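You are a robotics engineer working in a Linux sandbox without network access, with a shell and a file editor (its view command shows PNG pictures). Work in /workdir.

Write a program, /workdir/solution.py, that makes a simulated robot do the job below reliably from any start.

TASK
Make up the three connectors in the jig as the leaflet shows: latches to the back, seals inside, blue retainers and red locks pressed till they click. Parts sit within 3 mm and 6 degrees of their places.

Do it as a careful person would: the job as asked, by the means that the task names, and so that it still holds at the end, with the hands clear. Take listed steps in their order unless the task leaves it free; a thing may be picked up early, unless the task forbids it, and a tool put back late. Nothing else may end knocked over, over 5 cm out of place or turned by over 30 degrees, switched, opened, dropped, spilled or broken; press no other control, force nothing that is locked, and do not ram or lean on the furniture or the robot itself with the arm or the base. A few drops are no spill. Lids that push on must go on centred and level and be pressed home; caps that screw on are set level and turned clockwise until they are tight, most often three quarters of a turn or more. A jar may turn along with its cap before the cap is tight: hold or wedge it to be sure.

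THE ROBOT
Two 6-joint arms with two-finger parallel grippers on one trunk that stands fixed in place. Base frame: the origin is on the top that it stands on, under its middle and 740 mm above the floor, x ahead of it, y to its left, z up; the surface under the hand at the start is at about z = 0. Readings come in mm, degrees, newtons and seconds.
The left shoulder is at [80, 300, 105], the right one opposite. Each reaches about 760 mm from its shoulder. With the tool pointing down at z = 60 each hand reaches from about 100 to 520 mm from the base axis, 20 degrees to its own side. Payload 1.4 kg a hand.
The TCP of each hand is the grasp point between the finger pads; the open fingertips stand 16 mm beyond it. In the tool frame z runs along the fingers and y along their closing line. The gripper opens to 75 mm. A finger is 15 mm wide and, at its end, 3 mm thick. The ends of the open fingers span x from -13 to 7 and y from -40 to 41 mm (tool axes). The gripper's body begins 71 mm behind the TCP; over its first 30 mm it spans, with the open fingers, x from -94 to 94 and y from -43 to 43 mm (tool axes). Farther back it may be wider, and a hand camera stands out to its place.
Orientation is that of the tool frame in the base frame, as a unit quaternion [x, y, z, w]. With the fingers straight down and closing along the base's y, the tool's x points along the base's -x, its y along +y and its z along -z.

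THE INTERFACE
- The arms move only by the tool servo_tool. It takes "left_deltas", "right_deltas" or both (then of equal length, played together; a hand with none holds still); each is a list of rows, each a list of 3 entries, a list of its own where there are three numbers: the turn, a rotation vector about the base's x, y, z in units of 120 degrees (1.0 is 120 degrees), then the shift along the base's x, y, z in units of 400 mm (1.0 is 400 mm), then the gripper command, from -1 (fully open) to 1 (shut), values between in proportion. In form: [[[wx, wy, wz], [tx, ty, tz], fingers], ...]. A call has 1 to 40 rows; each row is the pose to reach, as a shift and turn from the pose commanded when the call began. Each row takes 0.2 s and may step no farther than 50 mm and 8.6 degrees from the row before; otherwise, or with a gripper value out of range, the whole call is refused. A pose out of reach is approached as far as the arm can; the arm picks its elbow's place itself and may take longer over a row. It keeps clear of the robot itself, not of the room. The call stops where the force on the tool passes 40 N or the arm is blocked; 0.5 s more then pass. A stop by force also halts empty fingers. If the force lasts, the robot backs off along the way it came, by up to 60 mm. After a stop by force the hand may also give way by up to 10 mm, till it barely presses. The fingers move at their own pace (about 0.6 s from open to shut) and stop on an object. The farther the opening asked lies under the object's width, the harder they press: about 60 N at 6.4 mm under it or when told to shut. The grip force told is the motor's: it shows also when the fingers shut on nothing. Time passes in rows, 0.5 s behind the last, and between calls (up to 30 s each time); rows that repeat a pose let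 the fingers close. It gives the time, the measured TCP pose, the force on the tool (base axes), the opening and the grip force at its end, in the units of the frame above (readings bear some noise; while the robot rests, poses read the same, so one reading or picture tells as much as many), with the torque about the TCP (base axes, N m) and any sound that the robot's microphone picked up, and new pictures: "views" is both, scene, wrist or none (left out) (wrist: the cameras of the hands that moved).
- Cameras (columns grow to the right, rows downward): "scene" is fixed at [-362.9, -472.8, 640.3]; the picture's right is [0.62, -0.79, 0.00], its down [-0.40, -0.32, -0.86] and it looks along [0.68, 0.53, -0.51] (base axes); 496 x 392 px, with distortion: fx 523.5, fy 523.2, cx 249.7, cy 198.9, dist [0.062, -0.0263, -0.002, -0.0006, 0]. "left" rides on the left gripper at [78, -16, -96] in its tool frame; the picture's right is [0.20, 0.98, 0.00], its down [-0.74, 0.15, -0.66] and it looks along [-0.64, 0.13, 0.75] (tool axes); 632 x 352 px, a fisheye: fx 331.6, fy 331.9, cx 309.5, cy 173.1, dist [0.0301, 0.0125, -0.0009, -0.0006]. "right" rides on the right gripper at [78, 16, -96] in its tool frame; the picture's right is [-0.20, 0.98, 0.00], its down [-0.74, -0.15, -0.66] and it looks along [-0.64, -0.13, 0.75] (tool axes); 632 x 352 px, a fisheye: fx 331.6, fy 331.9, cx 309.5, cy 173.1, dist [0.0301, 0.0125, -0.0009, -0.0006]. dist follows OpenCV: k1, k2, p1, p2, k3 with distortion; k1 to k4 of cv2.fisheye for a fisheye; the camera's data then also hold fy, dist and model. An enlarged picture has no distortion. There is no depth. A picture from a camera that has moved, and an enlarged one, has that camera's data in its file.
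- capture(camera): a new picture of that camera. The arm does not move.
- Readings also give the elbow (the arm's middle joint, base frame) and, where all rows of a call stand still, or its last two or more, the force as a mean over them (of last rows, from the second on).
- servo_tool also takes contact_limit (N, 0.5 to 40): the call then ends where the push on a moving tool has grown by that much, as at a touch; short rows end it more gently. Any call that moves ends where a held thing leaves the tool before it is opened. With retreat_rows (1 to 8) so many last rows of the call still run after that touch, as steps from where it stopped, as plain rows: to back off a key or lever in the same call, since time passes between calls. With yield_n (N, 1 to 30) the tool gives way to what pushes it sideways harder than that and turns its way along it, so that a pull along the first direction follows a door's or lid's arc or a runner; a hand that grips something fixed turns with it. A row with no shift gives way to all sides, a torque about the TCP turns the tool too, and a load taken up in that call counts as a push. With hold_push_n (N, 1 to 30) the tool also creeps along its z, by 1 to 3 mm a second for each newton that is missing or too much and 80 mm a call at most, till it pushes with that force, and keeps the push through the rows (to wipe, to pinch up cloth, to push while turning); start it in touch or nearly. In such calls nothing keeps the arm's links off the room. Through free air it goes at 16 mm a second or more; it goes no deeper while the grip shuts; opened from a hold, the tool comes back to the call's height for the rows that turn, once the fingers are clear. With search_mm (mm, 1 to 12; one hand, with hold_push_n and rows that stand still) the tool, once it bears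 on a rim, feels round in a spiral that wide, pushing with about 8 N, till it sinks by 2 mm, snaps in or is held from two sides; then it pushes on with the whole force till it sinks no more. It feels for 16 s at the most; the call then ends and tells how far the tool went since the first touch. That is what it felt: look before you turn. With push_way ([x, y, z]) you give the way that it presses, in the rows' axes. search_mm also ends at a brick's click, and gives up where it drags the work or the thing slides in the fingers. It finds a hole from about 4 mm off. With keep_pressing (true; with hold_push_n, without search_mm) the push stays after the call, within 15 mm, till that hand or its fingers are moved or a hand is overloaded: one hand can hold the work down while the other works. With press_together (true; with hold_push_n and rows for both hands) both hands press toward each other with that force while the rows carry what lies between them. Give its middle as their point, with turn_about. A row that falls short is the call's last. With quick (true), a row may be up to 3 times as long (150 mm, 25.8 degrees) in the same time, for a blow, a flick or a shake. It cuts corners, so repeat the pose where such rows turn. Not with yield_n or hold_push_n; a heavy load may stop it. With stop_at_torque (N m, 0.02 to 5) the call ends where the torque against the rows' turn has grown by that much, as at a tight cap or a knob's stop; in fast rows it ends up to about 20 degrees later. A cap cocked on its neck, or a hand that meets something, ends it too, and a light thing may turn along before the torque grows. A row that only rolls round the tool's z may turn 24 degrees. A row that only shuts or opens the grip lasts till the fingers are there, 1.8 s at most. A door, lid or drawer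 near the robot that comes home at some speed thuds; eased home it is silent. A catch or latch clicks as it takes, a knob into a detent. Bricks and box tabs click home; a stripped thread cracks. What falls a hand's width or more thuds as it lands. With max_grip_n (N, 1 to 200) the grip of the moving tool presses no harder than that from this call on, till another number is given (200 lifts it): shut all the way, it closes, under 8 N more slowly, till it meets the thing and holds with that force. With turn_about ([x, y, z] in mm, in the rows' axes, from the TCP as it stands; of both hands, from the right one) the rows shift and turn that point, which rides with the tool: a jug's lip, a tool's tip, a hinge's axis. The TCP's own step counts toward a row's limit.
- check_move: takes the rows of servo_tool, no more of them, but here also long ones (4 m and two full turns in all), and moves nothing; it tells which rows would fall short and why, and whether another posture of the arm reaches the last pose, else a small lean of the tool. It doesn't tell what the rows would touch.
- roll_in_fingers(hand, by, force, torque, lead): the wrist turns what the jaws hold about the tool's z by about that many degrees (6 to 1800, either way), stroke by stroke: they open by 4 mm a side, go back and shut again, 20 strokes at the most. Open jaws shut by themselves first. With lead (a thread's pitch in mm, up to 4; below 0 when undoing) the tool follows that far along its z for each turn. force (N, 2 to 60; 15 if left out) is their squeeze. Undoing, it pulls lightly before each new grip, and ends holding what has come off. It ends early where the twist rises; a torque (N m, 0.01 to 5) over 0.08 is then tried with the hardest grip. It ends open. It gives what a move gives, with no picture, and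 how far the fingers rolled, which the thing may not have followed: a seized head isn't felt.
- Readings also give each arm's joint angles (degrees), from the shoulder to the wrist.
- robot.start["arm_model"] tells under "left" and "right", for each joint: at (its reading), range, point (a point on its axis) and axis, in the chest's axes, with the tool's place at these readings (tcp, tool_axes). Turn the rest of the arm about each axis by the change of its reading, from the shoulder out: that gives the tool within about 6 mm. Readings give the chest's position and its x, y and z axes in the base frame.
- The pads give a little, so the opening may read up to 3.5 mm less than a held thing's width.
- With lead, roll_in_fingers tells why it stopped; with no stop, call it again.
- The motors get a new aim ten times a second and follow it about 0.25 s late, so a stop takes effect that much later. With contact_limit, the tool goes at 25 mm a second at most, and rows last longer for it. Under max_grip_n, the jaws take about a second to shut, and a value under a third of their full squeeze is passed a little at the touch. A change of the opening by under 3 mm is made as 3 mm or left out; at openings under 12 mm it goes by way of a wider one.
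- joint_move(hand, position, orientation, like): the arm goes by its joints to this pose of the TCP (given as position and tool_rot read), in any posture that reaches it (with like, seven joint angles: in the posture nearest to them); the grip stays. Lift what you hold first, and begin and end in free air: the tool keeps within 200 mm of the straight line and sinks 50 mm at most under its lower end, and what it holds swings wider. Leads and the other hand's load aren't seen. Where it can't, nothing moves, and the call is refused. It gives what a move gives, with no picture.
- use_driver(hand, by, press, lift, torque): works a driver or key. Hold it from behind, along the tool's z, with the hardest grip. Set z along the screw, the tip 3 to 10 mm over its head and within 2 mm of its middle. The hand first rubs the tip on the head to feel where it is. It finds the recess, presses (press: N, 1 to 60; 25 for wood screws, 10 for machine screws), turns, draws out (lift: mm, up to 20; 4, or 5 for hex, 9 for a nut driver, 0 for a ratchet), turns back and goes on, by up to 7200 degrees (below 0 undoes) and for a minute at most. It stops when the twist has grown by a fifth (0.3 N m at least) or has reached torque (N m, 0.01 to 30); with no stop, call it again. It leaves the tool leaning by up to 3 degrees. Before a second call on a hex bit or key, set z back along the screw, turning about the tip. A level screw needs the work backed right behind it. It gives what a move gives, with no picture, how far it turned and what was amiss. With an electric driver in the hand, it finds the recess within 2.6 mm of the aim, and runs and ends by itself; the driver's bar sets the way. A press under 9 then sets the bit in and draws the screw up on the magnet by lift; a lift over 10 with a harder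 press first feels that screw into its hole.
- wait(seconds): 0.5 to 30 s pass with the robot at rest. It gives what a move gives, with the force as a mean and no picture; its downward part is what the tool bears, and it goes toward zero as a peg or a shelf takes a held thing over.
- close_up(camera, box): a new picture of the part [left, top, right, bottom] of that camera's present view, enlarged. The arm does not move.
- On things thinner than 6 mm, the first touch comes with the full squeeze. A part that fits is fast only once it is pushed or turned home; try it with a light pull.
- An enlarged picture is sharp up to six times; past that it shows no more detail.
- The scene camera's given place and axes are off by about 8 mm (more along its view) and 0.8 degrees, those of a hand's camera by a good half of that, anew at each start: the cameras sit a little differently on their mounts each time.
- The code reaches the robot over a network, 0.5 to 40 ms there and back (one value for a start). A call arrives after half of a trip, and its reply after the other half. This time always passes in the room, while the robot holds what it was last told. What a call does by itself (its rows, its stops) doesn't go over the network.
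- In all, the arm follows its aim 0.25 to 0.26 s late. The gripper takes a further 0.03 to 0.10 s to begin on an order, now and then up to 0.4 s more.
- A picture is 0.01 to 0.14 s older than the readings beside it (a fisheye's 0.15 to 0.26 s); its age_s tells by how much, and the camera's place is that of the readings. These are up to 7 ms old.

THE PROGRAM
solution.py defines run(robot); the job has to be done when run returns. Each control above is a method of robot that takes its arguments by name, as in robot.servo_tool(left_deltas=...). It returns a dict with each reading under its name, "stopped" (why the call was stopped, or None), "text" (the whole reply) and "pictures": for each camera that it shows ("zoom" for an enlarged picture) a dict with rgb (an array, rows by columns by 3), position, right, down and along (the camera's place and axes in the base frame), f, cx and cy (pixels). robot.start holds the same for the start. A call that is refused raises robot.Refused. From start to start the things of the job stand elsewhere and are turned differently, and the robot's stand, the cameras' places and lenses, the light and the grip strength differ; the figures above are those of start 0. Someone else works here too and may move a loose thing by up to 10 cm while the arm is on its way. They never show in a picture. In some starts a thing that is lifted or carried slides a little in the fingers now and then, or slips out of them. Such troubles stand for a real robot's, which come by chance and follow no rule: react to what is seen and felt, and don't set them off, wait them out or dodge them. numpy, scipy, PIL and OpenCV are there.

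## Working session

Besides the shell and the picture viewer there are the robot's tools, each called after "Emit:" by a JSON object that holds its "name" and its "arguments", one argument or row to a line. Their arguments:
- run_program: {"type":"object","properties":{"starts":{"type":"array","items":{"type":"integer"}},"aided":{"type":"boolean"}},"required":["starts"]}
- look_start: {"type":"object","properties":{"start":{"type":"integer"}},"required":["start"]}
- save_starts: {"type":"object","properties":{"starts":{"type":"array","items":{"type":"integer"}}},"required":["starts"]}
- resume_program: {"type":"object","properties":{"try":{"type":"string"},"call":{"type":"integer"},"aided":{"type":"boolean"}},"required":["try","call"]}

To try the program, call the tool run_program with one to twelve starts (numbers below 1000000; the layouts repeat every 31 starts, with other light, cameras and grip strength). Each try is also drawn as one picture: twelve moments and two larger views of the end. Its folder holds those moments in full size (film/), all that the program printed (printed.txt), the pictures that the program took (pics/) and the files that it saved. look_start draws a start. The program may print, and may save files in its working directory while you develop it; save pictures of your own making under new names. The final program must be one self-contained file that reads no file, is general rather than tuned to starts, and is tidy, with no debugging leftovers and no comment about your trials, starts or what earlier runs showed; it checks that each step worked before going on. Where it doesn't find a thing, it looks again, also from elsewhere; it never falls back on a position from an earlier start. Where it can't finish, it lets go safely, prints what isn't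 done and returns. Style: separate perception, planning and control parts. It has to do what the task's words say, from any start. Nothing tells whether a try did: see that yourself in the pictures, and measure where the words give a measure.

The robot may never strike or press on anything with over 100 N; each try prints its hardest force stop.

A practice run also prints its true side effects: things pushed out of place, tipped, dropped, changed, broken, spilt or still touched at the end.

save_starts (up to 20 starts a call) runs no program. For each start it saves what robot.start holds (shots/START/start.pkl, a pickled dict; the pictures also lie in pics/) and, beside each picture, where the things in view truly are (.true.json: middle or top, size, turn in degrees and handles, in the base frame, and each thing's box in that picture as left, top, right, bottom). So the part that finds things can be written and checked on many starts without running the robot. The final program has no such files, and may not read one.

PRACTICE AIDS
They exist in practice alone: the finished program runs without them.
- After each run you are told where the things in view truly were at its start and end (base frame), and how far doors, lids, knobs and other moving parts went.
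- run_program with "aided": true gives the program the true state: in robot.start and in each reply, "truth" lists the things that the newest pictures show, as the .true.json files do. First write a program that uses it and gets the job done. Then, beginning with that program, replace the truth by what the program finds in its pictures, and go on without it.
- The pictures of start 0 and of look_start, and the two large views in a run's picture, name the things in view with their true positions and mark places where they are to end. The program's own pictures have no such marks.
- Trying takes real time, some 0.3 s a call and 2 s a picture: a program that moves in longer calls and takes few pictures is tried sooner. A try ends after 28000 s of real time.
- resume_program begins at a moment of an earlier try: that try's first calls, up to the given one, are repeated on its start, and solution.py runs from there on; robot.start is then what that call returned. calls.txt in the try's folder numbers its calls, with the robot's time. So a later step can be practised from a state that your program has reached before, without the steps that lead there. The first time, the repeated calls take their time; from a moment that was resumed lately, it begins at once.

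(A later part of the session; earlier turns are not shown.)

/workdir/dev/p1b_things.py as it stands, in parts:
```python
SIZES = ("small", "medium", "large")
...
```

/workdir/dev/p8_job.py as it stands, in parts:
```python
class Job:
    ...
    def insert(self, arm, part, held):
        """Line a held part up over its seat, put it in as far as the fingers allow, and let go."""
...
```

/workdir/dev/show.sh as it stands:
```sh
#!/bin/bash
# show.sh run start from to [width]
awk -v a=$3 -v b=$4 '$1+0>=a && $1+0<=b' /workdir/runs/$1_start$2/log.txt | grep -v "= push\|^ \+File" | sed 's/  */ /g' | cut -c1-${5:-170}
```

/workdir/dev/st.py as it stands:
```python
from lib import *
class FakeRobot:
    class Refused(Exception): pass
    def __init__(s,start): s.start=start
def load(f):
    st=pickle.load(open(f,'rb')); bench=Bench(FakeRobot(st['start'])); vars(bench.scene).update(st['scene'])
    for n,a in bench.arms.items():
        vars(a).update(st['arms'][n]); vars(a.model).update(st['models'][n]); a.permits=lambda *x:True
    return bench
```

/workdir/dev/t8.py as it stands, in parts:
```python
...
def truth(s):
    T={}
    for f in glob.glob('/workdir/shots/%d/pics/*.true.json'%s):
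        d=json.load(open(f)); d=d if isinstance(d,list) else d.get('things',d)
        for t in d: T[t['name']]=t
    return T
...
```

```bash
cd /workdir; cat dev/mont.py; ls runs/021_start9/pics | tail -12; python dev/mont.py tmp/m.png 3 runs/021_start9/ov/159.jpg runs/021_start9/ov/161.jpg runs/021_start9/ov/162.jpg; python - <<'E'
import sys; sys.path.insert(0,'dev')
from t8 import *
for s in range(20):
    T=truth(s); j=[t for n,t in T.items() if 'jig' in n]
    print('==',s,[(t['name'],t['centre'],t.get('yaw')) for t in j][:1])
    print('   ',' '.join('%s%s(%d,%d,%d|%s,%s)'%(n[0].upper(),n.split()[-1][:2],*t['centre'],t.get('yaw') and int(t['yaw']),t.get('tilt')) for n,t in sorted(T.items(),key=lambda x:x[0].split()[-1]) if n.split()[0] in SIZES and n.split()[-1] in('housing','seal','retainer','lock')))
E
```

```text
import cv2,sys,numpy as np,glob
def mont(ims,out,cols=3,w=None):
    H=max(i.shape[0] for i in ims); W=max(i.shape[1] for i in ims)
    rows=[]
    for r in range(0,len(ims),cols):
        row=ims[r:r+cols]; H=max(i.shape[0] for i in row)
        m=np.zeros((H,W*cols,3),np.uint8)
        for k,i in enumerate(row): m[:i.shape[0],k*W:k*W+i.shape[1]]=i
        rows.append(m)
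    m=np.vstack(rows)
    if w and m.shape[1]>w: m=cv2.resize(m,None,fx=w/m.shape[1],fy=w/m.shape[1],interpolation=cv2.INTER_AREA)
    cv2.imwrite(out,m)
if __name__=='__main__':
    ims=[]
    for f in sys.argv[3:]:
        i=cv2.imread(f); cv2.putText(i,f.split('/')[-1][:-4],(3,15),0,0.5,(0,255,255),1); ims.append(i)
    mont(ims,sys.argv[1],int(sys.argv[2]),1900)
757_left.json
757_left.png
762_left.json
762_left.png
766_left.json
766_left.png
770_left.json
770_left.png
771_zoom.json
771_zoom.png
775_zoom.json
775_zoom.png
== 0 []
    Sho(207,123,18|-84,0) Mho(162,229,18|140,0) Lho(202,495,18|40,0) Slo(365,207,5|-3,90) Mlo(281,-77,5|-16,90) Llo(362,-151,5|119,90) Sre(117,-21,7|-87,0) Mre(339,-54,7|-47,0) Lre(236,-153,7|-16,0) Sse(302,362,5|-124,0) Mse(266,-21,5|-155,0) Lse(243,340,5|104,0)
== 1 []
    Sho(365,245,18|-11,0) Mho(89,168,18|-143,0) Lho(272,480,18|117,0) Slo(185,-24,5|30,90) Mlo(291,-25,5|-36,90) Llo(200,90,5|-45,90) Sre(182,183,7|-37,0) Mre(145,45,7|82,0) Lre(389,176,7|89,0) Sse(391,88,5|55,0) Mse(297,398,5|-178,0) Lse(339,175,5|-25,0)
== 2 []
    Sho(361,437,18|110,0) Mho(211,171,18|168,0) Lho(206,238,18|56,0) Slo(351,89,9|-140,90) Mlo(210,36,5|-2,90) Llo(34,182,5|-87,90) Sre(361,-137,7|40,0) Mre(209,-154,7|48,0) Lre(151,21,7|4,0) Sse(369,212,5|-150,0) Mse(255,446,5|109,0) Lse(175,458,5|-21,0)
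== 3 []
    Sho(374,267,18|-121,0) Mho(194,140,15|117,35) Lho(374,200,18|68,0) Slo(294,299,7|-5,88) Mlo(171,39,5|-58,90) Llo(495,-116,5|-131,90) Sre(213,-90,7|-98,0) Mre(123,101,7|54,0) Lre(271,-127,7|-8,0) Sse(325,387,5|-168,0) Mse(157,226,5|62,0) Lse(391,335,5|-120,0)
== 4 []
    Sho(121,96,18|8,0) Mho(338,325,18|69,0) Lho(183,421,18|15,0) Slo(205,131,5|-178,90) Mlo(230,292,5|-58,90) Llo(379,-17,5|91,94) Sre(299,-56,7|0.0,0) Mre(247,-197,7|28,0) Lre(221,-45,7|-31,0) Sse(350,243,5|-49,0) Mse(306,431,5|-24,0) Lse(345,170,5|-33,0)
== 5 []
    Sho(353,304,18|-38,0) Mho(271,450,18|48,0) Lho(162,155,18|169,0) Slo(113,240,5|-93,90) Mlo(209,32,5|-140,90) Llo(384,-19,5|26,93) Sre(200,-176,7|37,0) Mre(279,-130,7|-164,0) Lre(373,145,7|3,0) Sse(238,306,5|-28,0) Mse(378,-60,5|-9,0) Lse(139,311,5|-112,0)
== 6 []
    Sho(70,144,18|177,0) Mho(416,243,18|32,0) Lho(375,135,18|-8,0) Slo(168,166,5|39,90) Mlo(98,-5,5|35,90) Llo(344,311,5|87,90) Mre(-11,109,7|48,0) Lre(120,-98,7|146,0) Sse(209,429,5|-132,0) Mse(452,312,5|-18,0) Lse(464,179,5|-34,0)
== 7 []
    Sho(290,586,18|135,0) Mho(221,587,18|174,0) Lho(303,513,18|-156,0) Slo(308,132,5|-144,90) Mlo(210,342,5|-157,90) Sre(255,139,7|115,0) Lre(307,-1,7|-154,0) Sse(195,293,5|-45,0) Mse(288,669,5|-28,0) Lse(128,580,5|-7,0)
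== 8 []
    Sho(161,245,18|-66,0) Lho(358,319,18|56,0) Slo(329,160,5|85,90) Mlo(245,297,5|-139,90) Llo(349,234,5|-126,90) Sre(381,-171,7|67,0) Mre(159,2,7|-170,0) Lre(126,185,7|-137,0) Sse(157,125,5|78,0) Mse(174,435,5|75,0) Lse(351,452,5|148,0)
== 9 []
    Sho(367,532,18|-63,0) Mho(272,400,18|22,0) Lho(373,301,18|169,0) Slo(318,276,5|-1,90) Mlo(361,361,5|11,90) Llo(212,73,5|-16,90) Sre(386,81,7|0.0,0) Mre(203,-71,7|-19,0) Lre(323,-74,7|113,0) Sse(205,217,5|-177,0) Mse(415,376,5|-98,0) Lse(155,258,5|84,0)
== 10 []
    Sho(140,167,18|76,0) Mho(387,264,18|-92,0) Lho(299,490,18|-32,0) Slo(204,134,5|36,90) Mlo(158,61,5|-142,90) Llo(100,126,5|90,90) Sre(330,370,7|117,0) Mre(198,215,7|86,0) Lre(80,65,7|-148,0) Sse(322,324,5|-166,0) Mse(146,526,5|1,0) Lse(178,368,5|150,0)
== 11 []
    Mho(257,394,18|-58,0) Lho(338,242,18|-53,0) Slo(325,162,5|142,90) Mlo(102,123,5|72,90) Llo(409,154,5|157,90) Sre(348,-116,7|-89,0) Mre(124,205,7|54,0) Lre(131,-51,7|82,0) Sse(372,307,5|70,0) Mse(221,201,5|94,0) Lse(409,239,5|-177,0)
== 12 []
    Sho(245,558,18|58,0) Mho(483,612,18|106,0) Lho(43,492,18|-125,0) Slo(179,368,5|-30,90) Mlo(293,89,5|153,90) Llo(371,541,5|59,90) Sre(337,375,7|-118,0) Mre(126,392,7|-165,0) Lre(474,41,7|12,0) Sse(98,646,5|-107,0) Mse(242,126,5|-130,0) Lse(356,614,5|-157,0)
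== 13 []
    Sho(167,486,18|-167,0) Mho(328,210,18|178,0) Lho(372,389,18|-115,0) Slo(216,-35,5|-25,90) Mlo(388,186,5|138,90) Llo(195,108,5|96,90) Sre(241,-119,7|-128,0) Mre(302,-90,7|-154,0) Lre(178,219,7|130,0) Sse(345,164,5|105,0) Mse(124,100,5|-75,0) Lse(205,393,5|-174,0)
== 14 []
    Sho(295,521,18|145,0) Mho(367,433,18|106,0) Lho(469,406,18|8,0) Slo(429,42,5|-84,90) Mlo(310,-177,5|80,90) Llo(311,-135,5|107,90) Sre(124,207,7|-171,0) Mre(306,-50,7|1,0) Lre(194,14,7|-8,0) Sse(171,167,5|-13,0) Mse(225,321,5|166,0) Lse(244,410,5|34,0)
== 15 []
    Sho(380,346,18|74,0) Mho(457,456,18|152,0) Lho(253,363,18|34,0) Slo(317,289,5|80,90) Mlo(214,451,5|-47,90) Llo(384,277,5|-170,90) Sre(268,-170,7|156,0) Mre(155,-114,7|51,0) Lre(123,27,7|139,0) Sse(339,216,5|83,0) Mse(201,106,5|-121,0) Lse(197,286,5|91,0)
== 16 []
    Sho(478,597,18|-40,0) Mho(345,662,18|165,0) Lho(160,327,18|-149,0) Slo(198,201,5|-171,90) Mlo(182,382,5|81,90) Llo(316,562,5|-23,90) Sre(131,206,7|-2,0) Mre(89,103,7|-3,0) Lre(338,127,7|-150,0) Sse(147,611,5|14,0) Mse(245,157,5|-5,0) Lse(252,563,5|-14,0)
== 17 []
    Sho(190,552,18|-7,0) Mho(257,394,18|-74,0) Lho(183,323,18|17,0) Slo(150,40,5|124,90) Mlo(376,-32,5|129,90) Llo(96,36,5|-75,90) Sre(182,191,7|37,0) Mre(243,-201,7|169,0) Lre(252,-72,7|63,0) Sse(192,98,5|122,0) Mse(313,336,5|-156,0)
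== 18 []
    Sho(414,391,18|163,0) Mho(163,389,18|46,0) Lho(331,427,18|38,0) Slo(220,92,5|-81,90) Mlo(65,119,5|-67,90) Llo(154,108,5|-102,90) Sre(311,57,7|29,0) Mre(291,-43,7|23,0) Lre(354,299,7|-57,0) Sse(95,447,5|19,0) Mse(384,-11,5|174,0) Lse(144,235,5|32,0)
== 19 []
    Sho(138,419,18|146,0) Mho(388,301,18|177,0) Lho(199,279,18|166,0) Slo(79,135,5|123,90) Mlo(245,424,5|-18,90) Llo(348,9,5|-131,90) Sre(327,130,7|-162,0) Mre(127,18,7|-17,0) Lre(144,191,7|-76,0) Sse(317,439,5|-91,0) Mse(261,536,5|-103,0) Lse(378,511,5|160,0)
```

View /workdir/tmp/m.png

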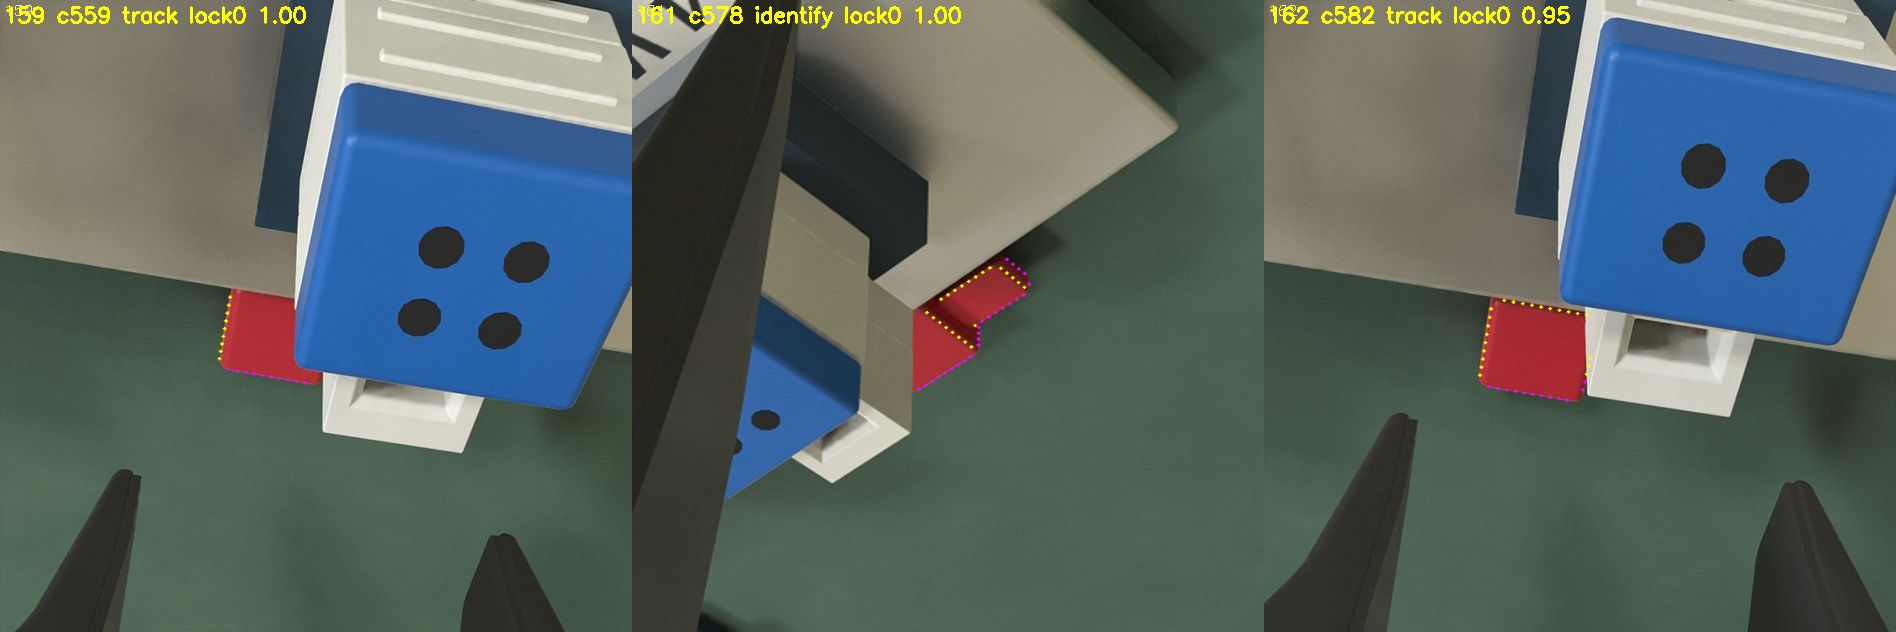

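```bash
cd /workdir; dev/show.sh 021 3 770 838 190 | tail -90
```

```text
 788 913.3 # plan left 100 <[222.1 -42.5 4.2] yaw-88.5 z[-1. -0.03 0. ]>
 788 913.3 > pick left (lock, 1)
 789 915.8 = set_fingers F [-0.81, 0.61, -2.29] w 30.0 0.0
 793 922.0 ov178 track lock0 Fit(0.20/70 <[187.1 45.7 6.1] yaw-60.8 z[-0.87 -0.49 -0. ]>)
 793 922.0 ov179 track lock1 Fit(0.98/74 <[186.3 46.5 5.3] yaw-58.6 z[-0.85 -0.52 0.01]>)
 793 922.0 < locate <[186.3 46.5 5.3] yaw-58.6 z[-0.85 -0.52 0.01]> ([171.0, 39.0, 5.0], -58.0, 90) hand z [-0.01 0. -1. ]
 794 924.7 = settle [ 0.03 -0.26 0.25] [-0.19 0.19 0.04] F [0.8, -0.2, 1.4] w 30.0 0.2
 795 926.2 = descend [0.2 0.11 0.14] [-0.12 -0.02 0.04] F [0.9, 0.1, 1.0] w 30.0 0.0
 796 926.2 ov180 track lock0 Fit(-0.04/84 <[186.9 45.8 5.4] yaw-58.7 z[-0.85 -0.52 0. ]>)
 796 926.2 ov181 track lock1 Fit(0.88/89 <[186.5 47. 5.9] yaw-58.6 z[-0.85 -0.52 -0.01]>)
 796 926.2 < locate <[186.5 47. 5.9] yaw-58.6 z[-0.85 -0.52 -0.01]> ([171.0, 39.0, 5.0], -58.0, 90) hand z [-0. -0.01 -1. ]
 797 929.5 = set_fingers F [1.03, -0.82, 1.46] w 15.8 14.6
 798 931.6 = slide [-0.34 0.97 -2.61] [ 0.55 0.17 -0. ] F [0.5, 0.7, -2.6] w 15.8 15.0
 799 931.6 ov182 track lock1 Fit(0.94/51 <[21.2 0.2 13.3] yaw89.9 z[-1. 0. 0.]>)
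 799 931.6 < in_hand <[21.2 0.2 13.3] yaw89.9 z[-1. 0. 0.]> ([171.0, 39.0, 44.0], -58.0, 90) hand z [ 0. -0. -1.]
 799 931.6 < pick <[21.2 0.2 13.3] yaw89.9 z[-1. 0. 0.]>
 799 931.6 truth ([171.0, 39.0, 44.0], -58.0, 90) ([282.0, 155.0, 31.0], -90.0, 0)
 799 931.6 > set_down left (lock, 1) <[21.2 0.2 13.3] yaw89.9 z[-1. 0. 0.]> <[222.1 -42.5 4.2] yaw-88.5 z[-1. -0.03 0. ]>
 799 931.6 > carry left (lock, 1) <[21.2 0.2 13.3] yaw89.9 z[-1. 0. 0.]> (<[222.1 -42.5 4.2] yaw-88.5 z[-1. -0.03 0. ]>) 42.00
 801 934.3 < carry 0
 802 934.3 ov183 track lock1 Fit(0.95/50 <[21.1 0.2 13.3] yaw89.9 z[-1. 0. 0.]>)
 802 934.3 < in_hand <[21.1 0.2 13.3] yaw89.9 z[-1. 0. 0.]> ([203.0, -43.0, 45.0], -88.0, 90) hand z [ 0. 0. -1.]
 803 936.5 = slide [ 0.62 -0.46 2.29] [ 0.1 -0.38 0.23] F [-0.2, -1.4, 3.8] w 15.8 14.9
 803 936.5 > let_go left
 804 938.0 = set_fingers F [-1.49, -0.11, 3.63] w 27.7 0.1
 805 940.0 = slide [ 0.56 1.96 -3.11] [ 0.46 0.01 -0.11] F [0.5, -0.3, -2.5] w 27.8 0.0
 805 940.0 > fetch (lock, 1) Counter
 805 940.0 > survey ((lock, 1))
 805 940.0 # plan left 0 None
 805 940.0 > pick left (lock, 1)
 806 941.3 = set_fingers F [-0.19, -1.17, -2.52] w 30.8 0.1
 809 943.7 ov184 track lock0 Fit(0.00/53 <[221.2 -42.6 5.6] yaw-85.5 z[-1. -0.08 0. ]>)
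 809 943.7 ov185 track lock1 Fit(0.98/55 <[221.3 -43.8 5.5] yaw-88.8 z[-1. -0.02 0. ]>)
 809 943.7 < locate <[221.3 -43.8 5.5] yaw-88.8 z[-1. -0.02 0. ]> ([204.0, -44.0, 5.0], -88.0, 90) hand z [ 0.47 0.01 -0.88]
 810 946.4 = settle [-0.21 -0.25 0.28] [-0.38 0.35 0.11] F [0.4, 1.8, 1.7] w 30.8 0.0
 811 947.9 = descend [-0.15 -0.75 2.68] [-0.37 -0.01 0.11] F [0.3, -1.6, 2.5] w 30.8 0.0
 812 947.9 ov186 track lock0 Fit(-0.14/71 <[221.2 -44.9 6.8] yaw-93.1 z[-1. 0.05 -0. ]>)
 812 947.9 ov187 track lock1 Fit(0.96/67 <[221. -43.7 5.9] yaw-88.8 z[-1. -0.02 0. ]>)
 812 947.9 < locate <[221. -43.7 5.9] yaw-88.8 z[-1. -0.02 0. ]> ([204.0, -44.0, 5.0], -88.0, 90) hand z [ 0.47 0.02 -0.88]
 813 951.2 = set_fingers F [0.38, -1.56, 2.16] w 15.8 13.2
 814 953.3 = slide [-0.21 1.26 -3.77] [0.33 0.01 0.08] F [0.4, 0.0, -2.5] w 15.8 13.4
 815 953.3 ov188 track lock1 Fit(0.98/56 <[15.8 0.5 24.8] yaw90.4 z[-0.86 -0.01 -0.51]>)
 815 953.3 < in_hand <[15.8 0.5 24.8] yaw90.4 z[-0.86 -0.01 -0.51]> ([204.0, -45.0, 42.0], -89.0, 90) hand z [ 0.48 0.02 -0.88]
 815 953.3 < pick <[15.8 0.5 24.8] yaw90.4 z[-0.86 -0.01 -0.51]>
 815 953.3 truth ([204.0, -45.0, 42.0], -89.0, 90) ([282.0, 155.0, 31.0], -90.0, 0)
 815 953.3 > turn_lock left (lock, 1) <[15.8 0.5 24.8] yaw90.4 z[-0.86 -0.01 -0.51]>
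 815 953.3 > carry left (lock, 1) <[15.8 0.5 24.8] yaw90.4 z[-0.86 -0.01 -0.51]> (<[319.2 121.5 4.5] yaw89.4 z[ 0.6 -0.01 0.8 ]>) 24
 820 969.8 < carry 0
 821 972.2 = settle [-0.15 0.43 0.07] [-0.41 0.1 0.06] F [1.4, 0.0, 1.4] w 15.8 13.5
 822 973.7 = descend [0.45 0.02 0.15] [-0.41 0.1 0.06] F [0.9, 0.3, 2.1] w 15.8 13.6
 823 975.6 = set_fingers F [-0.32, 1.51, 1.27] w 16.1 6.3
 824 976.8 = slide [ 0.44 0.15 -1.46] [-0.11 0.33 0.24] F [3.7, -1.4, 0.1] w 16.1 6.1
 825 978.3 # swing 2.20 54 [-0.41 1.9 -8.33]
 826 979.2 # swing 2.19 51 [-0.53 1.71 -8.29]
 827 980.1 # swing 2.41 48 [-0.42 1.79 -8.7 ]
 828 981.1 # swing 2.63 42 [-0.49 1.79 -8.57]
 829 982.0 # swing 2.52 38 [-0.68 1.7 -8.29]
 830 982.9 # swing 2.63 28 [-1.05 1.81 -8.54]
 831 983.9 # swing 2.08 23 [-1.27 1.71 -8.21]
 832 985.6 # swing 2.08 10 [-2.55 1.85 -7.2 ]
 833 988.7 # swing 1.20 1 [-3.43 1.67 -6.79]
 834 990.0 = slide [-1.98 2.07 -0.22] [ 0.47 0.12 -0.09] F [-4.7, 2.4, -1.4] w 16.1 6.5
 835 992.0 = set_fingers F [-3.3, 0.94, -0.73] w 15.6 22.9
 836 993.5 = slide [-0.5 1.41 -2.6 ] [0.45 0.35 0.03] F [0.4, -0.9, -2.8] w 15.6 23.0
 837 993.5 ov189 track lock1 Fit(0.99/49 <[-4.7 -0. 35.2] yaw90.0 z[-0.1 -0.01 -1. ]>)
 837 993.5 ov190 track lock1 Fit(0.55/47 <[-5.5 0. 34.2] yaw89.6 z[-0.02 -0.01 -1. ]>)
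 837 993.5 ov191 track lock1 Fit(0.99/49 <[-4.7 -0. 35.2] yaw90.0 z[-0.1 -0.01 -1. ]>)
 837 993.5 ov192 track lock1 Fit(0.60/51 <[-2. -0.2 35.6] yaw89.7 z[-0.26 -0.01 -0.97]>)
 837 993.5 < in_hand <[-4.7 -0. 35.2] yaw90.0 z[-0.1 -0.01 -1. ]> ([314.0, 126.0, 37.0], 90.0, 2) hand z [ 0.1 0.03 -0.99]
 837 993.5 < turn_lock <[-4.7 -0. 35.2] yaw90.0 z[-0.1 -0.01 -1. ]>
 837 993.5 > insert left (lock, 1) <[-4.7 -0. 35.2] yaw90.0 z[-0.1 -0.01 -1. ]>
 837 993.5 > carry left (lock, 1) <[-4.7 -0. 35.2] yaw90.0 z[-0.1 -0.01 -1. ]> (<[297.4 156.7 48.5] yaw-90.3 z[0. 0. 1.]>, <[297.4 156.7 48.5] yaw89.7 z[0. 0. 1.]>) 24
 837 993.5 # TROUBLE no free way for the left arm
 837 993.5 > recover
 838 997.7 = slide [-0.68 1.14 -3.11] [ 0.25 0.42 -0.05] F [-0.1, -0.9, -4.0] w 15.6 22.9
 838 997.7 > set_down left (lock, 1) <[-4.7 -0. 35.2] yaw90.0 z[-0.1 -0.01 -1. ]> <[208.2 -42.8 -0.2] yaw90.1 z[ 0. -0. 1.]>
 838 997.7 > carry left (lock, 1) <[-4.7 -0. 35.2] yaw90.0 z[-0.1 -0.01 -1. ]> (<[208.2 -42.8 -0.2] yaw90.1 z[ 0. -0. 1.]>) 42.00
 838 997.7 Traceback (most recent call last):
 838 997.7 END real 1165 cpu 170 pics 218 rss 578
```

```bash
cd /workdir; dev/show.sh 021 2 300 480 150 | grep -v "ov[0-9]\|truth\|= \|# swing" | head -120
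```

```text
 300 372.7 # gap 0.99 151.44
 300 372.7 < gap_to_seat 0.83
 300 372.7 STATE 300
 300 372.7 > install (lock, 2)
 300 372.7 > fetch (lock, 2) Counter
 300 372.7 > survey ((lock, 2))
 304 372.7 # plan left 0 None
 304 372.7 > pick left (lock, 2)
 309 382.9 < locate <[ 28.8 180.4 8.1] yaw-87.3 z[-1. -0.05 0.01]> ([34.0, 182.0, 5.0], -87.0, 90) hand z [ 0.46 0.01 -0.89]
 312 387.1 < locate <[ 27.9 180.3 8.3] yaw-87.6 z[-1. -0.04 0.03]> ([34.0, 182.0, 5.0], -87.0, 90) hand z [ 0.46 0.02 -0.89]
 315 392.6 < in_hand <[14.4 0.2 23.4] yaw90.2 z[-0.87 -0. -0.5 ]> ([33.0, 182.0, 46.0], -87.0, 90) hand z [ 0.47 0.02 -0.88]
 315 392.6 < pick <[14.4 0.2 23.4] yaw90.2 z[-0.87 -0. -0.5 ]>
 315 392.6 > turn_lock left (lock, 2) <[14.4 0.2 23.4] yaw90.2 z[-0.87 -0. -0.5 ]>
 315 392.6 > carry left (lock, 2) <[14.4 0.2 23.4] yaw90.2 z[-0.87 -0. -0.5 ]> (<[296.2 117.1 4.5] yaw89.4 z[ 0.6 -0.01 0.8 ]>) 24
 315 392.6 # TROUBLE no free way for the left arm
 315 392.6 > recover
 317 407.1 > set_down left (lock, 2) <[14.4 0.2 23.4] yaw90.2 z[-0.87 -0. -0.5 ]> <[228.7 -46.6 4.2] yaw-87.3 z[-1. -0.05 -0. ]>
 317 407.1 > carry left (lock, 2) <[14.4 0.2 23.4] yaw90.2 z[-0.87 -0. -0.5 ]> (<[228.7 -46.6 4.2] yaw-87.3 z[-1. -0.05 -0. ]>) 42.00
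 320 414.0 < carry 0
 321 414.0 < in_hand <[14.4 0.2 23.5] yaw90.2 z[-0.86 -0. -0.51]> ([236.0, -41.0, 43.0], -87.0, 91) hand z [ 0.49 0.02 -0.87]
 322 416.2 > let_go left
 325 421.2 > fetch (lock, 2) Counter
 325 421.2 > survey ((lock, 2))
 325 421.2 # plan left 0 None
 325 421.2 > pick left (lock, 2)
 329 424.1 < locate <[233.6 -46.6 6. ] yaw-87.0 z[-1. -0.05 0. ]> ([239.0, -43.0, 5.0], -87.0, 90) hand z [ 0.47 0.03 -0.88]
 333 430.6 < locate <[231.6 -47.4 5.8] yaw-87.3 z[-1. -0.05 0.01]> ([239.0, -43.0, 5.0], -87.0, 90) hand z [ 0.47 0.03 -0.88]
 338 438.8 < locate <[231.7 -47.1 5.9] yaw-87.3 z[-1. -0.05 0.01]> ([239.0, -43.0, 5.0], -87.0, 90) hand z [ 0.47 0.02 -0.88]
 341 444.3 < in_hand <[16.6 0.1 24.8] yaw90.0 z[-0.87 0. -0.5 ]> ([239.0, -44.0, 43.0], -87.0, 90) hand z [ 0.47 0.02 -0.88]
 341 444.3 < pick <[16.6 0.1 24.8] yaw90.0 z[-0.87 0. -0.5 ]>
 341 444.3 > turn_lock left (lock, 2) <[16.6 0.1 24.8] yaw90.0 z[-0.87 0. -0.5 ]>
 341 444.3 > carry left (lock, 2) <[16.6 0.1 24.8] yaw90.0 z[-0.87 0. -0.5 ]> (<[296.2 117.1 4.5] yaw89.6 z[ 0.6 -0. 0.8]>) 24
 341 444.3 # TROUBLE no free way for the left arm
 341 444.3 > recover
 343 460.8 > set_down left (lock, 2) <[16.6 0.1 24.8] yaw90.0 z[-0.87 0. -0.5 ]> <[228.7 -46.6 4.2] yaw-87.3 z[-1. -0.05 -0. ]>
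 343 460.8 > carry left (lock, 2) <[16.6 0.1 24.8] yaw90.0 z[-0.87 0. -0.5 ]> (<[228.7 -46.6 4.2] yaw-87.3 z[-1. -0.05 -0. ]>) 42.00
 345 462.9 < carry 0
 346 462.9 < in_hand <[16.6 0.1 24.8] yaw90.0 z[-0.86 0. -0.5 ]> ([236.0, -43.0, 46.0], -87.0, 91) hand z [ 0.49 0.02 -0.87]
 347 465.9 > let_go left
 350 470.9 > fetch (lock, 2) Counter
 350 470.9 > survey ((lock, 2))
 350 470.9 # plan left 0 None
 350 470.9 > pick left (lock, 2)
 354 473.8 < locate <[230.9 -47.2 5.8] yaw-86.9 z[-1. -0.05 0. ]> ([236.0, -44.0, 5.0], -87.0, 90) hand z [ 0.47 0.02 -0.88]
 358 480.4 < locate <[228.6 -47.8 5.6] yaw-87.2 z[-1. -0.05 0.01]> ([236.0, -44.0, 5.0], -87.0, 90) hand z [ 0.47 0.02 -0.88]
 361 485.9 < in_hand <[14.5 0.2 23.7] yaw90.1 z[-0.86 -0. -0.5 ]> ([236.0, -42.0, 44.0], -86.0, 90) hand z [ 0.48 0.03 -0.88]
 361 485.9 < pick <[14.5 0.2 23.7] yaw90.1 z[-0.86 -0. -0.5 ]>
 361 485.9 > turn_lock left (lock, 2) <[14.5 0.2 23.7] yaw90.1 z[-0.86 -0. -0.5 ]>
 361 485.9 > carry left (lock, 2) <[14.5 0.2 23.7] yaw90.1 z[-0.86 -0. -0.5 ]> (<[296.2 117.1 4.5] yaw89.5 z[ 0.6 -0.01 0.8 ]>) 24
 365 502.2 < carry 0
 384 528.7 < in_hand <[-9.6 0.2 34.3] yaw90.1 z[ 0.04 -0. -1. ]> ([312.0, 127.0, 40.0], 90.0, 11) hand z [ 0.17 0.03 -0.98]
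 384 528.7 < turn_lock <[-9.6 0.2 34.3] yaw90.1 z[ 0.04 -0. -1. ]>
 384 528.7 > insert left (lock, 2) <[-9.6 0.2 34.3] yaw90.1 z[ 0.04 -0. -1. ]>
 384 528.7 > carry left (lock, 2) <[-9.6 0.2 34.3] yaw90.1 z[ 0.04 -0. -1. ]> (<[273.7 67.3 48.5] yaw-90.4 z[0. 0. 1.]>, <[273.7 67.3 48.5] yaw89.6 z[
 384 528.7 # TROUBLE no free way for the left arm
 384 528.7 > recover
 390 531.8 > set_down left (lock, 2) <[-9.6 0.2 34.3] yaw90.1 z[ 0.04 -0. -1. ]> <[337.4 281.8 -0.2] yaw89.5 z[-0. -0. 1.]>
 390 531.8 > carry left (lock, 2) <[-9.6 0.2 34.3] yaw90.1 z[ 0.04 -0. -1. ]> (<[337.4 281.8 -0.2] yaw89.5 z[-0. -0. 1.]>) 42.00
 392 534.8 < carry 0
 393 534.8 < in_hand <[-9.2 0. 33.8] yaw90.0 z[ 0.04 -0. -1. ]> ([354.0, 285.0, 58.0], 90.0, 1) hand z [-0.04 0. -1. ]
 394 538.0 > let_go left
 397 543.0 > fetch (lock, 2) Counter
 397 543.0 > survey ((lock, 2))
 397 543.0 # plan left 0 None
 397 543.0 > pick left (lock, 2)
 401 545.9 # TROUBLE the large lock is no longer where it was
 401 545.9 > recover
 403 549.5 > fetch (lock, 2) Counter
 403 549.5 > survey ((lock, 2))
 420 559.6 # plan left 100 <[330.2 269.9 4.2] yaw148.7 z[ 0.52 0.85 -0. ]>
 420 559.6 > pick left (lock, 2)
 424 564.8 < locate <[343.2 281. 2.9] yaw89.4 z[ 1. -0.01 -0.02]> ([374.0, 285.0, 5.0], 90.0, 90) hand z [-0.02 -0. -1. ]
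 427 569.0 < locate <[343.2 281. 3.4] yaw89.5 z[ 1. -0.01 -0.02]> ([374.0, 285.0, 5.0], 90.0, 90) hand z [-0.02 0. -1. ]
 430 574.5 < in_hand <[20.7 0.2 13.9] yaw90.0 z[-1. 0. 0.01]> ([373.0, 285.0, 43.0], 90.0, 91) hand z [-0.03 0.01 -1. ]
 430 574.5 < pick <[20.7 0.2 13.9] yaw90.0 z[-1. 0. 0.01]>
 430 574.5 > set_down left (lock, 2) <[20.7 0.2 13.9] yaw90.0 z[-1. 0. 0.01]> <[330.2 269.9 4.2] yaw148.7 z[ 0.52 0.85 -0. ]>
 430 574.5 > carry left (lock, 2) <[20.7 0.2 13.9] yaw90.0 z[-1. 0. 0.01]> (<[330.2 269.9 4.2] yaw148.7 z[ 0.52 0.85 -0. ]>) 42.00
 432 578.4 < carry 0
 433 578.4 < in_hand <[20.8 0.1 13.7] yaw89.9 z[-1. 0. 0.01]> ([354.0, 283.0, 46.0], 149.0, 89) hand z [ 0. 0. -1.]
 434 580.6 > let_go left
 436 584.0 > fetch (lock, 2) Counter
 436 584.0 > survey ((lock, 2))
 436 584.0 # plan left 0 None
 436 584.0 > pick left (lock, 2)
 440 587.6 < locate <[329.4 268.8 3. ] yaw148.7 z[ 0.52 0.85 -0. ]> ([355.0, 283.0, 5.0], 149.0, 90) hand z [-0.24 -0.4 -0.89]
 443 591.8 < locate <[329.3 267.4 2.8] yaw148.4 z[0.52 0.85 0. ]> ([355.0, 283.0, 5.0], 149.0, 90) hand z [-0.24 -0.4 -0.88]
 447 597.4 < locate <[329.4 267.6 2.6] yaw148.4 z[0.52 0.85 0. ]> ([355.0, 283.0, 5.0], 149.0, 90) hand z [-0.24 -0.4 -0.88]
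 450 602.9 < in_hand <[15.8 0.3 24.2] yaw90.1 z[-0.88 -0. -0.47]> ([352.0, 283.0, 44.0], 149.0, 90) hand z [-0.25 -0.4 -0.88]
 450 602.9 < pick <[15.8 0.3 24.2] yaw90.1 z[-0.88 -0. -0.47]>
 450 602.9 > turn_lock left (lock, 2) <[15.8 0.3 24.2] yaw90.1 z[-0.88 -0. -0.47]>
 450 602.9 > carry left (lock, 2) <[15.8 0.3 24.2] yaw90.1 z[-0.88 -0. -0.47]> (<[296.2 117.1 4.5] yaw89.5 z[ 0.6 -0.01 0.8 ]>) 24
 454 624.7 < carry 0
 473 650.6 < in_hand <[-6. 0. 35.] yaw90.1 z[-0.06 -0. -1. ]> ([314.0, 125.0, 39.0], 90.0, 4) hand z [ 0.04 0.03 -1. ]
 473 650.6 < turn_lock <[-6. 0. 35.] yaw90.1 z[-0.06 -0. -1. ]>
 473 650.6 > insert left (lock, 2) <[-6. 0. 35.] yaw90.1 z[-0.06 -0. -1. ]>
 473 650.6 > carry left (lock, 2) <[-6. 0. 35.] yaw90.1 z[-0.06 -0. -1. ]> (<[273.7 67.3 48.5] yaw-90.4 z[0. 0. 1.]>, <[273.7 67.3 48.5] yaw89.6 z[0. 
 475 652.9 < carry 1
 476 652.9 # TROUBLE the large lock is not seen in the fingers
 476 652.9 > recover
```

```bash
cd /workdir; dev/show.sh 021 2 454 500 170 | grep -v "# swing" | head -70; dev/show.sh 021 2 365 385 170 | head -40
```

```text
 454 624.7 < carry 0
 455 627.0 = settle [ 0.16 -0.13 0.49] [ 0.03 -0.01 0.15] F [0.0, 0.2, 2.5] w 18.0 14.6
 456 628.5 = descend [ 0.26 -0.93 0.79] [ 0.02 -0.02 0.27] F [0.5, 0.3, 1.7] w 18.0 14.1
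 457 630.5 = set_fingers F [-0.09, 0.38, 1.84] w 18.4 7.2
 458 631.6 = slide [ 0.45 -0.61 -0.69] [ 0.23 -0.14 -0.05] F [3.1, -1.8, -0.7] w 18.4 6.5
 470 647.2 = slide [-1.47 1.95 0.1 ] [ 0.41 0.14 -0.23] F [-3.7, 1.3, -1.2] w 18.4 6.5
 471 649.1 = set_fingers F [-2.46, 0.78, -0.75] w 17.6 24.9
 472 650.6 = slide [-0.62 1.79 -1.91] [ 0.56 0.7 -0.09] F [0.8, -0.5, -2.6] w 17.6 24.6
 473 650.6 ov141 track lock2 Fit(0.99/44 <[-6. 0. 35.] yaw90.1 z[-0.06 -0. -1. ]>)
 473 650.6 ov142 track lock2 Fit(0.51/44 <[-7.1 0.3 34.7] yaw89.4 z[ 0. -0.01 -1. ]>)
 473 650.6 ov143 track lock2 Fit(0.99/44 <[-5.9 0. 35. ] yaw90.1 z[-0.06 -0. -1. ]>)
 473 650.6 ov144 track lock2 Fit(0.69/48 <[-5.1 -0.1 36.4] yaw90.2 z[-0.18 0.01 -0.98]>)
 473 650.6 < in_hand <[-6. 0. 35.] yaw90.1 z[-0.06 -0. -1. ]> ([314.0, 125.0, 39.0], 90.0, 4) hand z [ 0.04 0.03 -1. ]
 473 650.6 < turn_lock <[-6. 0. 35.] yaw90.1 z[-0.06 -0. -1. ]>
 473 650.6 > insert left (lock, 2) <[-6. 0. 35.] yaw90.1 z[-0.06 -0. -1. ]>
 473 650.6 > carry left (lock, 2) <[-6. 0. 35.] yaw90.1 z[-0.06 -0. -1. ]> (<[273.7 67.3 48.5] yaw-90.4 z[0. 0. 1.]>, <[273.7 67.3 48.5] yaw89.6 z[0. 0. 1.]>) 24
 475 652.9 < carry 1
 476 652.9 ov145 track lock2 Fit(0.56/36 <[-5.7 0.1 34.7] yaw89.9 z[-0.06 -0. -1. ]>)
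 476 652.9 ov146 track lock2 Fit(-0.53/32 <[-25.2 0. 23.9] yaw90.0 z[ 0.83 -0. -0.56]>)
 476 652.9 ov147 track lock2 Fit(-0.27/34 <[-17.8 -0.9 34.8] yaw89.0 z[ 0.75 -0.02 -0.66]>)
 476 652.9 ov148 track lock2 Fit(0.05/19 <[-14.1 -0.9 37.5] yaw89.4 z[ 0.63 -0.02 -0.78]>)
 476 652.9 ov149 track lock2 Fit(-0.22/39 <[-8.6 0.5 38. ] yaw89.8 z[ 0.39 0. -0.92]>)
 476 652.9 ov150 track lock2 Fit(-0.17/38 <[-7. 1.2 36. ] yaw89.9 z[ 0.22 -0.01 -0.98]>)
 476 652.9 ov151 track lock2 Fit(0.56/36 <[-5.7 0.1 34.6] yaw89.6 z[-0.06 -0.01 -1. ]>)
 476 652.9 ov152 track lock2 Fit(0.22/46 <[-1.9 -0. 36.9] yaw90.5 z[-0.43 0. -0.9 ]>)
 476 652.9 ov153 track lock2 Fit(0.24/45 <[-1.8 -0. 36.9] yaw90.4 z[-0.43 0. -0.9 ]>)
 476 652.9 ov154 track lock2 Fit(0.20/45 <[ 3.6 -0.6 32.3] yaw90.2 z[-0.65 -0. -0.76]>)
 476 652.9 ov155 track lock2 Fit(0.29/57 <[11. -1.5 24.5] yaw90.3 z[-0.75 -0. -0.66]>)
 476 652.9 ov156 track lock2 Fit(0.28/56 <[11.5 -1.7 24. ] yaw88.6 z[-0.82 0.02 -0.57]>)
 476 652.9 # TROUBLE the large lock is not seen in the fingers
 476 652.9 > recover
 481 652.9 > set_down left (lock, 2) <[-6. 0. 35.] yaw90.1 z[-0.06 -0. -1. ]> <[184.9 -47. -0.2] yaw89.9 z[ 0. -0. 1.]>
 481 652.9 > carry left (lock, 2) <[-6. 0. 35.] yaw90.1 z[-0.06 -0. -1. ]> (<[184.9 -47. -0.2] yaw89.9 z[ 0. -0. 1.]>) 42.00
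 484 657.1 < carry 0
 485 657.1 ov157 track lock2 Fit(1.00/44 <[-6. 0. 35.] yaw90.2 z[-0.06 -0. -1. ]>)
 485 657.1 < in_hand <[-6. 0. 35.] yaw90.2 z[-0.06 -0. -1. ]> ([207.0, -44.0, 54.0], 91.0, 2) hand z [ 0.06 -0.01 -1. ]
 486 660.3 = slide [-0.02 -2.04 3.26] [-0.59 -0.21 0.07] F [1.6, -1.2, 4.5] w 17.6 25.7
 486 660.3 > let_go left
 487 661.8 = set_fingers F [0.48, 1.08, 1.88] w 29.9 0.1
 488 663.8 = slide [ 0.28 0.33 -2.6 ] [0.69 0.11 0.25] F [0.5, 0.3, -2.9] w 29.9 0.1
 489 665.3 = set_fingers F [0.25, 1.13, -2.25] w 49.7 0.1
 489 665.3 > fetch (lock, 2) Counter
 489 665.3 > survey ((lock, 2))
 489 665.3 # plan left 2 None
 489 665.3 > pick left (lock, 2)
 490 666.9 = set_fingers F [0.14, 1.18, -2.41] w 31.7 0.2
 494 673.9 ov158 track lock0 Fit(0.13/63 <[184.7 -51.5 0.1] yaw90.4 z[0.01 0.01 1. ]>)
 494 673.9 ov159 track lock1 Fit(0.23/68 <[184.7 -50.4 0.1] yaw90.3 z[0.01 0.01 1. ]>)
 494 673.9 ov160 track lock2 Fit(0.98/73 <[185.4 -49.1 1.6] yaw90.1 z[0.02 0.01 1. ]>)
 494 673.9 < locate <[185.4 -49.1 1.6] yaw90.1 z[0.02 0.01 1. ]> ([207.0, -45.0, 14.0], 91.0, 0) hand z [-0.01 -0. -1. ]
 496 679.2 = settle [ 1.05 -0.39 0.73] [-0.33 0.03 0.21] F [-0.1, 0.1, 1.7] w 31.7 0.0
 497 680.7 = descend [-0.23 0.15 -0.42] [-0.32 0.02 0.21] F [1.0, -0.1, 2.6] w 31.7 0.2
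 498 680.7 ov161 track lock0 Fit(0.08/80 <[185.2 -51.8 0.6] yaw90.8 z[0.02 0.01 1. ]>)
 498 680.7 ov162 track lock1 Fit(0.23/87 <[186.3 -50.3 2.2] yaw90.3 z[0.04 0.02 1. ]>)
 498 680.7 ov163 track lock2 Fit(0.86/93 <[185.8 -49.3 1.4] yaw90.3 z[0.03 0.01 1. ]>)
 498 680.7 < locate <[185.8 -49.3 1.4] yaw90.3 z[0.03 0.01 1. ]> ([207.0, -45.0, 14.0], 91.0, 0) hand z [-0.02 -0.02 -1. ]
 499 684.1 = set_fingers F [-0.06, 2.71, 0.42] w 18.0 15.3
 500 686.3 = slide [ 0.85 0.21 -1.74] [ 0.57 0.01 -0. ] F [0.5, 0.4, -1.8] w 18.0 15.5
 365 502.2 < carry 0
 367 506.9 = settle [-0.14 -0.03 0.01] [-0.38 0.05 0.16] F [0.2, 0.6, 3.0] w 18.0 15.9
 368 508.4 = descend [-0.94 0.17 -0.16] [-0.28 0.04 0.29] F [0.8, 0.7, 2.3] w 18.0 16.3
 369 510.3 = set_fingers F [0.59, 0.81, 2.02] w 18.4 6.9
 370 511.4 = slide [-0.34 -0.17 -0.95] [0.26 0.05 0.15] F [4.1, -2.7, 1.0] w 18.4 6.9
 371 513.0 # swing 2.20 55 [ 0.79 1.66 -8.46]
 372 513.9 # swing 2.22 54 [ 0.88 1.71 -8.25]
 373 514.8 # swing 2.66 49 [ 1. 1.75 -8.15]
 374 515.7 # swing 2.66 45 [ 0.94 1.94 -7.91]
 375 516.6 # swing 2.77 42 [ 0.78 1.76 -7.92]
 376 517.6 # swing 2.99 39 [ 0.76 1.62 -7.63]
 377 518.5 # swing 3.21 35 [ 0.78 1.69 -7.37]
 378 519.4 # swing 3.32 28 [ 0.32 1.64 -7.69]
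 379 520.8 # swing 3.10 15 [-0.11 1.81 -7.21]
 380 523.9 # swing 2.22 -4 [-2.93 1.76 -6.53]
 381 525.2 = slide [-1. 2.03 -0.24] [ 0.64 0.25 -0.06] F [-3.2, 1.4, 0.0] w 18.4 4.7
 382 527.2 = set_fingers F [-2.69, 0.96, -0.9] w 17.6 24.4
 383 528.7 = slide [-0.75 1.62 -0.82] [0.45 0.34 0.04] F [-0.3, -1.4, -2.4] w 17.6 24.8
 384 528.7 ov111 track lock2 Fit(0.99/43 <[-9.6 0.2 34.3] yaw90.1 z[ 0.04 -0. -1. ]>)
 384 528.7 ov112 track lock2 Fit(0.99/43 <[-9.6 0.2 34.3] yaw90.1 z[ 0.04 -0. -1. ]>)
 384 528.7 ov113 track lock2 Fit(0.63/45 <[-7.6 -0.3 34.6] yaw90.3 z[-0.06 0.01 -1. ]>)
 384 528.7 ov114 track lock2 Fit(0.21/57 <[-0.7 0.2 32.6] yaw90.0 z[-0.35 -0. -0.94]>)
 384 528.7 < in_hand <[-9.6 0.2 34.3] yaw90.1 z[ 0.04 -0. -1. ]> ([312.0, 127.0, 40.0], 90.0, 11) hand z [ 0.17 0.03 -0.98]
 384 528.7 < turn_lock <[-9.6 0.2 34.3] yaw90.1 z[ 0.04 -0. -1. ]>
 384 528.7 > insert left (lock, 2) <[-9.6 0.2 34.3] yaw90.1 z[ 0.04 -0. -1. ]>
 384 528.7 > carry left (lock, 2) <[-9.6 0.2 34.3] yaw90.1 z[ 0.04 -0. -1. ]> (<[273.7 67.3 48.5] yaw-90.4 z[0. 0. 1.]>, <[273.7 67.3 48.5] yaw89.6 z[0. 0. 1.]>) 24
 384 528.7 # TROUBLE no free way for the left arm
 384 528.7 > recover
 385 531.8 = slide [-1.02 1.93 -1.94] [ 0.29 0.41 -0.08] F [-0.3, -0.8, -1.9] w 17.6 24.4
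```

```bash
cd /workdir; python dev/mont.py tmp/m.png 3 runs/021_start2/ov/143.jpg runs/021_start2/ov/145.jpg runs/021_start2/ov/160.jpg; dev/show.sh 021 2 1014 1090 170 | grep -v "# swing" | head -60
```

```text
1014 1320.2 ov294 track housing1 Fit(0.96/80 <[256.5 151.6 12.2] yaw-91.0 z[-0. 0. 1.]>)
1014 1320.2 # gap 0.96 44.08
1014 1320.2 < gap_to_seat -0.05
1014 1320.2 truth ([293.0, 155.0, 50.0], 90.0, 0) ([282.0, 155.0, 31.0], -91.0, 0)
1014 1320.2 STATE 1014
1014 1320.2 > install (lock, 0)
1014 1320.2 > fetch (lock, 0) Counter
1014 1320.2 > survey ((lock, 0))
1028 1332.0 ov295 identify lock0 Fit(0.86/27 <[343.6 74.2 4.1] yaw-140.2 z[-0.64 0.77 0. ]>)
1028 1332.0 # TROUBLE there is no way to fetch the small lock
1028 1332.0 > recover
1029 1334.3 = set_fingers F [-1.36, 2.16, -2.3] w 50.4 0.0
1029 1334.3 > fetch (lock, 0) Counter
1029 1334.3 > survey ((lock, 0))
1042 1341.1 ov296 identify lock0 Fit(0.86/27 <[344.7 73.6 4.1] yaw-140.1 z[-0.64 0.77 0. ]>)
1042 1341.1 # TROUBLE there is no way to fetch the small lock
1042 1341.1 > recover
1043 1343.4 = set_fingers F [-2.19, 1.3, -2.1] w 50.4 0.0
1043 1343.4 > fetch (lock, 0) Counter
1043 1343.4 > survey ((lock, 0))
1056 1350.2 ov297 identify lock0 Fit(0.81/27 <[345. 73.7 4.2] yaw-140.0 z[-0.64 0.77 0. ]>)
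1056 1350.2 ov298 identify lock0 Fit(0.73/35 <[340.7 80.1 13.6] yaw-140.4 z[-0.64 0.77 0. ]>)
1061 1352.7 ov299 identify lock0 Fit(0.82/34 <[343.8 72.7 4.1] yaw-140.2 z[-0.64 0.77 0.01]>)
1061 1352.7 ov300 identify lock0 Fit(0.87/49 <[341. 78.6 9.8] yaw-140.6 z[-0.63 0.77 0.03]>)
1061 1352.7 # plan left 135 <[332.5 268.8 4.2] yaw159.4 z[0.35 0.94 0. ]>
1061 1352.7 > pick left (lock, 0)
1062 1355.2 = set_fingers F [-0.84, 0.6, -1.16] w 35.3 0.0
1066 1361.2 ov301 track lock0 Fit(0.99/56 <[342.3 75.2 6.9] yaw-140.1 z[-0.64 0.77 0. ]>)
1066 1361.2 < locate <[342.3 75.2 6.9] yaw-140.1 z[-0.64 0.77 0. ]> ([351.0, 89.0, 9.0], -140.0, 90) hand z [-0.02 0.02 -1. ]
1068 1366.2 = settle [ 0.91 -0.12 1.1 ] [ 0.13 -0.33 0.24] F [-0.3, 1.6, 1.5] w 35.3 0.1
1069 1367.7 = descend [ 0.91 -0.3 11.53] [ 0.13 -0.33 0.24] F [3.4, -0.7, 9.7] w 35.3 0.1
1070 1367.7 ov302 track lock0 Fit(0.99/72 <[341.2 73. 6.3] yaw-140.5 z[-0.64 0.77 0. ]>)
1070 1367.7 < locate <[341.2 73. 6.3] yaw-140.5 z[-0.64 0.77 0. ]> ([351.0, 89.0, 9.0], -140.0, 90) hand z [ 0.01 0.01 -1. ]
1071 1369.5 = slide [-0.93 1.34 -2.58] [0.63 0.42 0.05] F [0.0, 1.3, -3.7] w 35.3 0.1
1074 1376.8 = settle [0.05 0.28 1.03] [ 0.01 -0.07 -0.09] F [1.3, -0.7, 3.6] w 35.3 0.1
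1075 1378.5 = descend [ 0.02 0.08 16.82] [-0.56 -0.51 0.02] F [2.7, 0.9, 13.3] w 35.3 0.1
1076 1378.5 ov303 track lock0 Fit(0.99/65 <[340.9 73.1 5.8] yaw-140.6 z[-0.64 0.77 0. ]>)
1076 1378.5 < locate <[340.9 73.1 5.8] yaw-140.6 z[-0.64 0.77 0. ]> ([351.0, 89.0, 9.0], -140.0, 90) hand z [ 0.02 -0. -1. ]
1077 1380.7 = slide [-0.66 0.95 -1.56] [ 0.36 0.17 -0.06] F [0.8, 0.3, -1.8] w 35.3 0.0
1081 1390.6 = settle [ 1.42 -0.01 1.4 ] [-0.19 -0.19 0.18] F [1.7, 0.6, 5.4] w 35.3 0.2
1082 1392.7 = descend [ 0.99 -0.15 22.84] [-0.64 -0.96 0.06] F [1.2, 2.5, 16.0] w 34.9 0.0
1083 1392.7 ov304 track lock0 Fit(0.99/64 <[341. 72.7 5.2] yaw-140.7 z[-0.63 0.77 -0. ]>)
1083 1392.7 < locate <[341. 72.7 5.2] yaw-140.7 z[-0.63 0.77 -0. ]> ([351.0, 89.0, 9.0], -140.0, 90) hand z [ 0.03 -0. -1. ]
1084 1395.0 = slide [-0.79 0.04 -2.47] [ 0.68 0.43 -0.16] F [0.3, -0.5, -1.9] w 35.3 0.0
1084 1395.0 # TROUBLE the fingers would not settle round the small lock
1084 1395.0 > recover
1085 1396.5 = slide [ 0.2 -0.71 -1.81] [ 0.59 0.09 -0.16] F [1.5, -0.2, -2.1] w 35.3 0.0
1086 1398.0 = set_fingers F [-0.79, 1.31, -2.42] w 50.4 0.0
1086 1398.0 > fetch (lock, 0) Counter
1086 1398.0 > survey ((lock, 0))
1086 1398.0 # TROUBLE there is no way to fetch the small lock
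1086 1398.0 > recover
1087 1400.2 = slide [-1.29 0.14 -0.3 ] [0.29 0.22 0. ] F [-0.2, 1.5, -2.5] w 50.4 0.0
1088 1401.5 = set_fingers F [-0.66, 1.06, -2.45] w 50.4 0.1
1088 1401.5 > fetch (lock, 0) Counter
1088 1401.5 > survey ((lock, 0))
```

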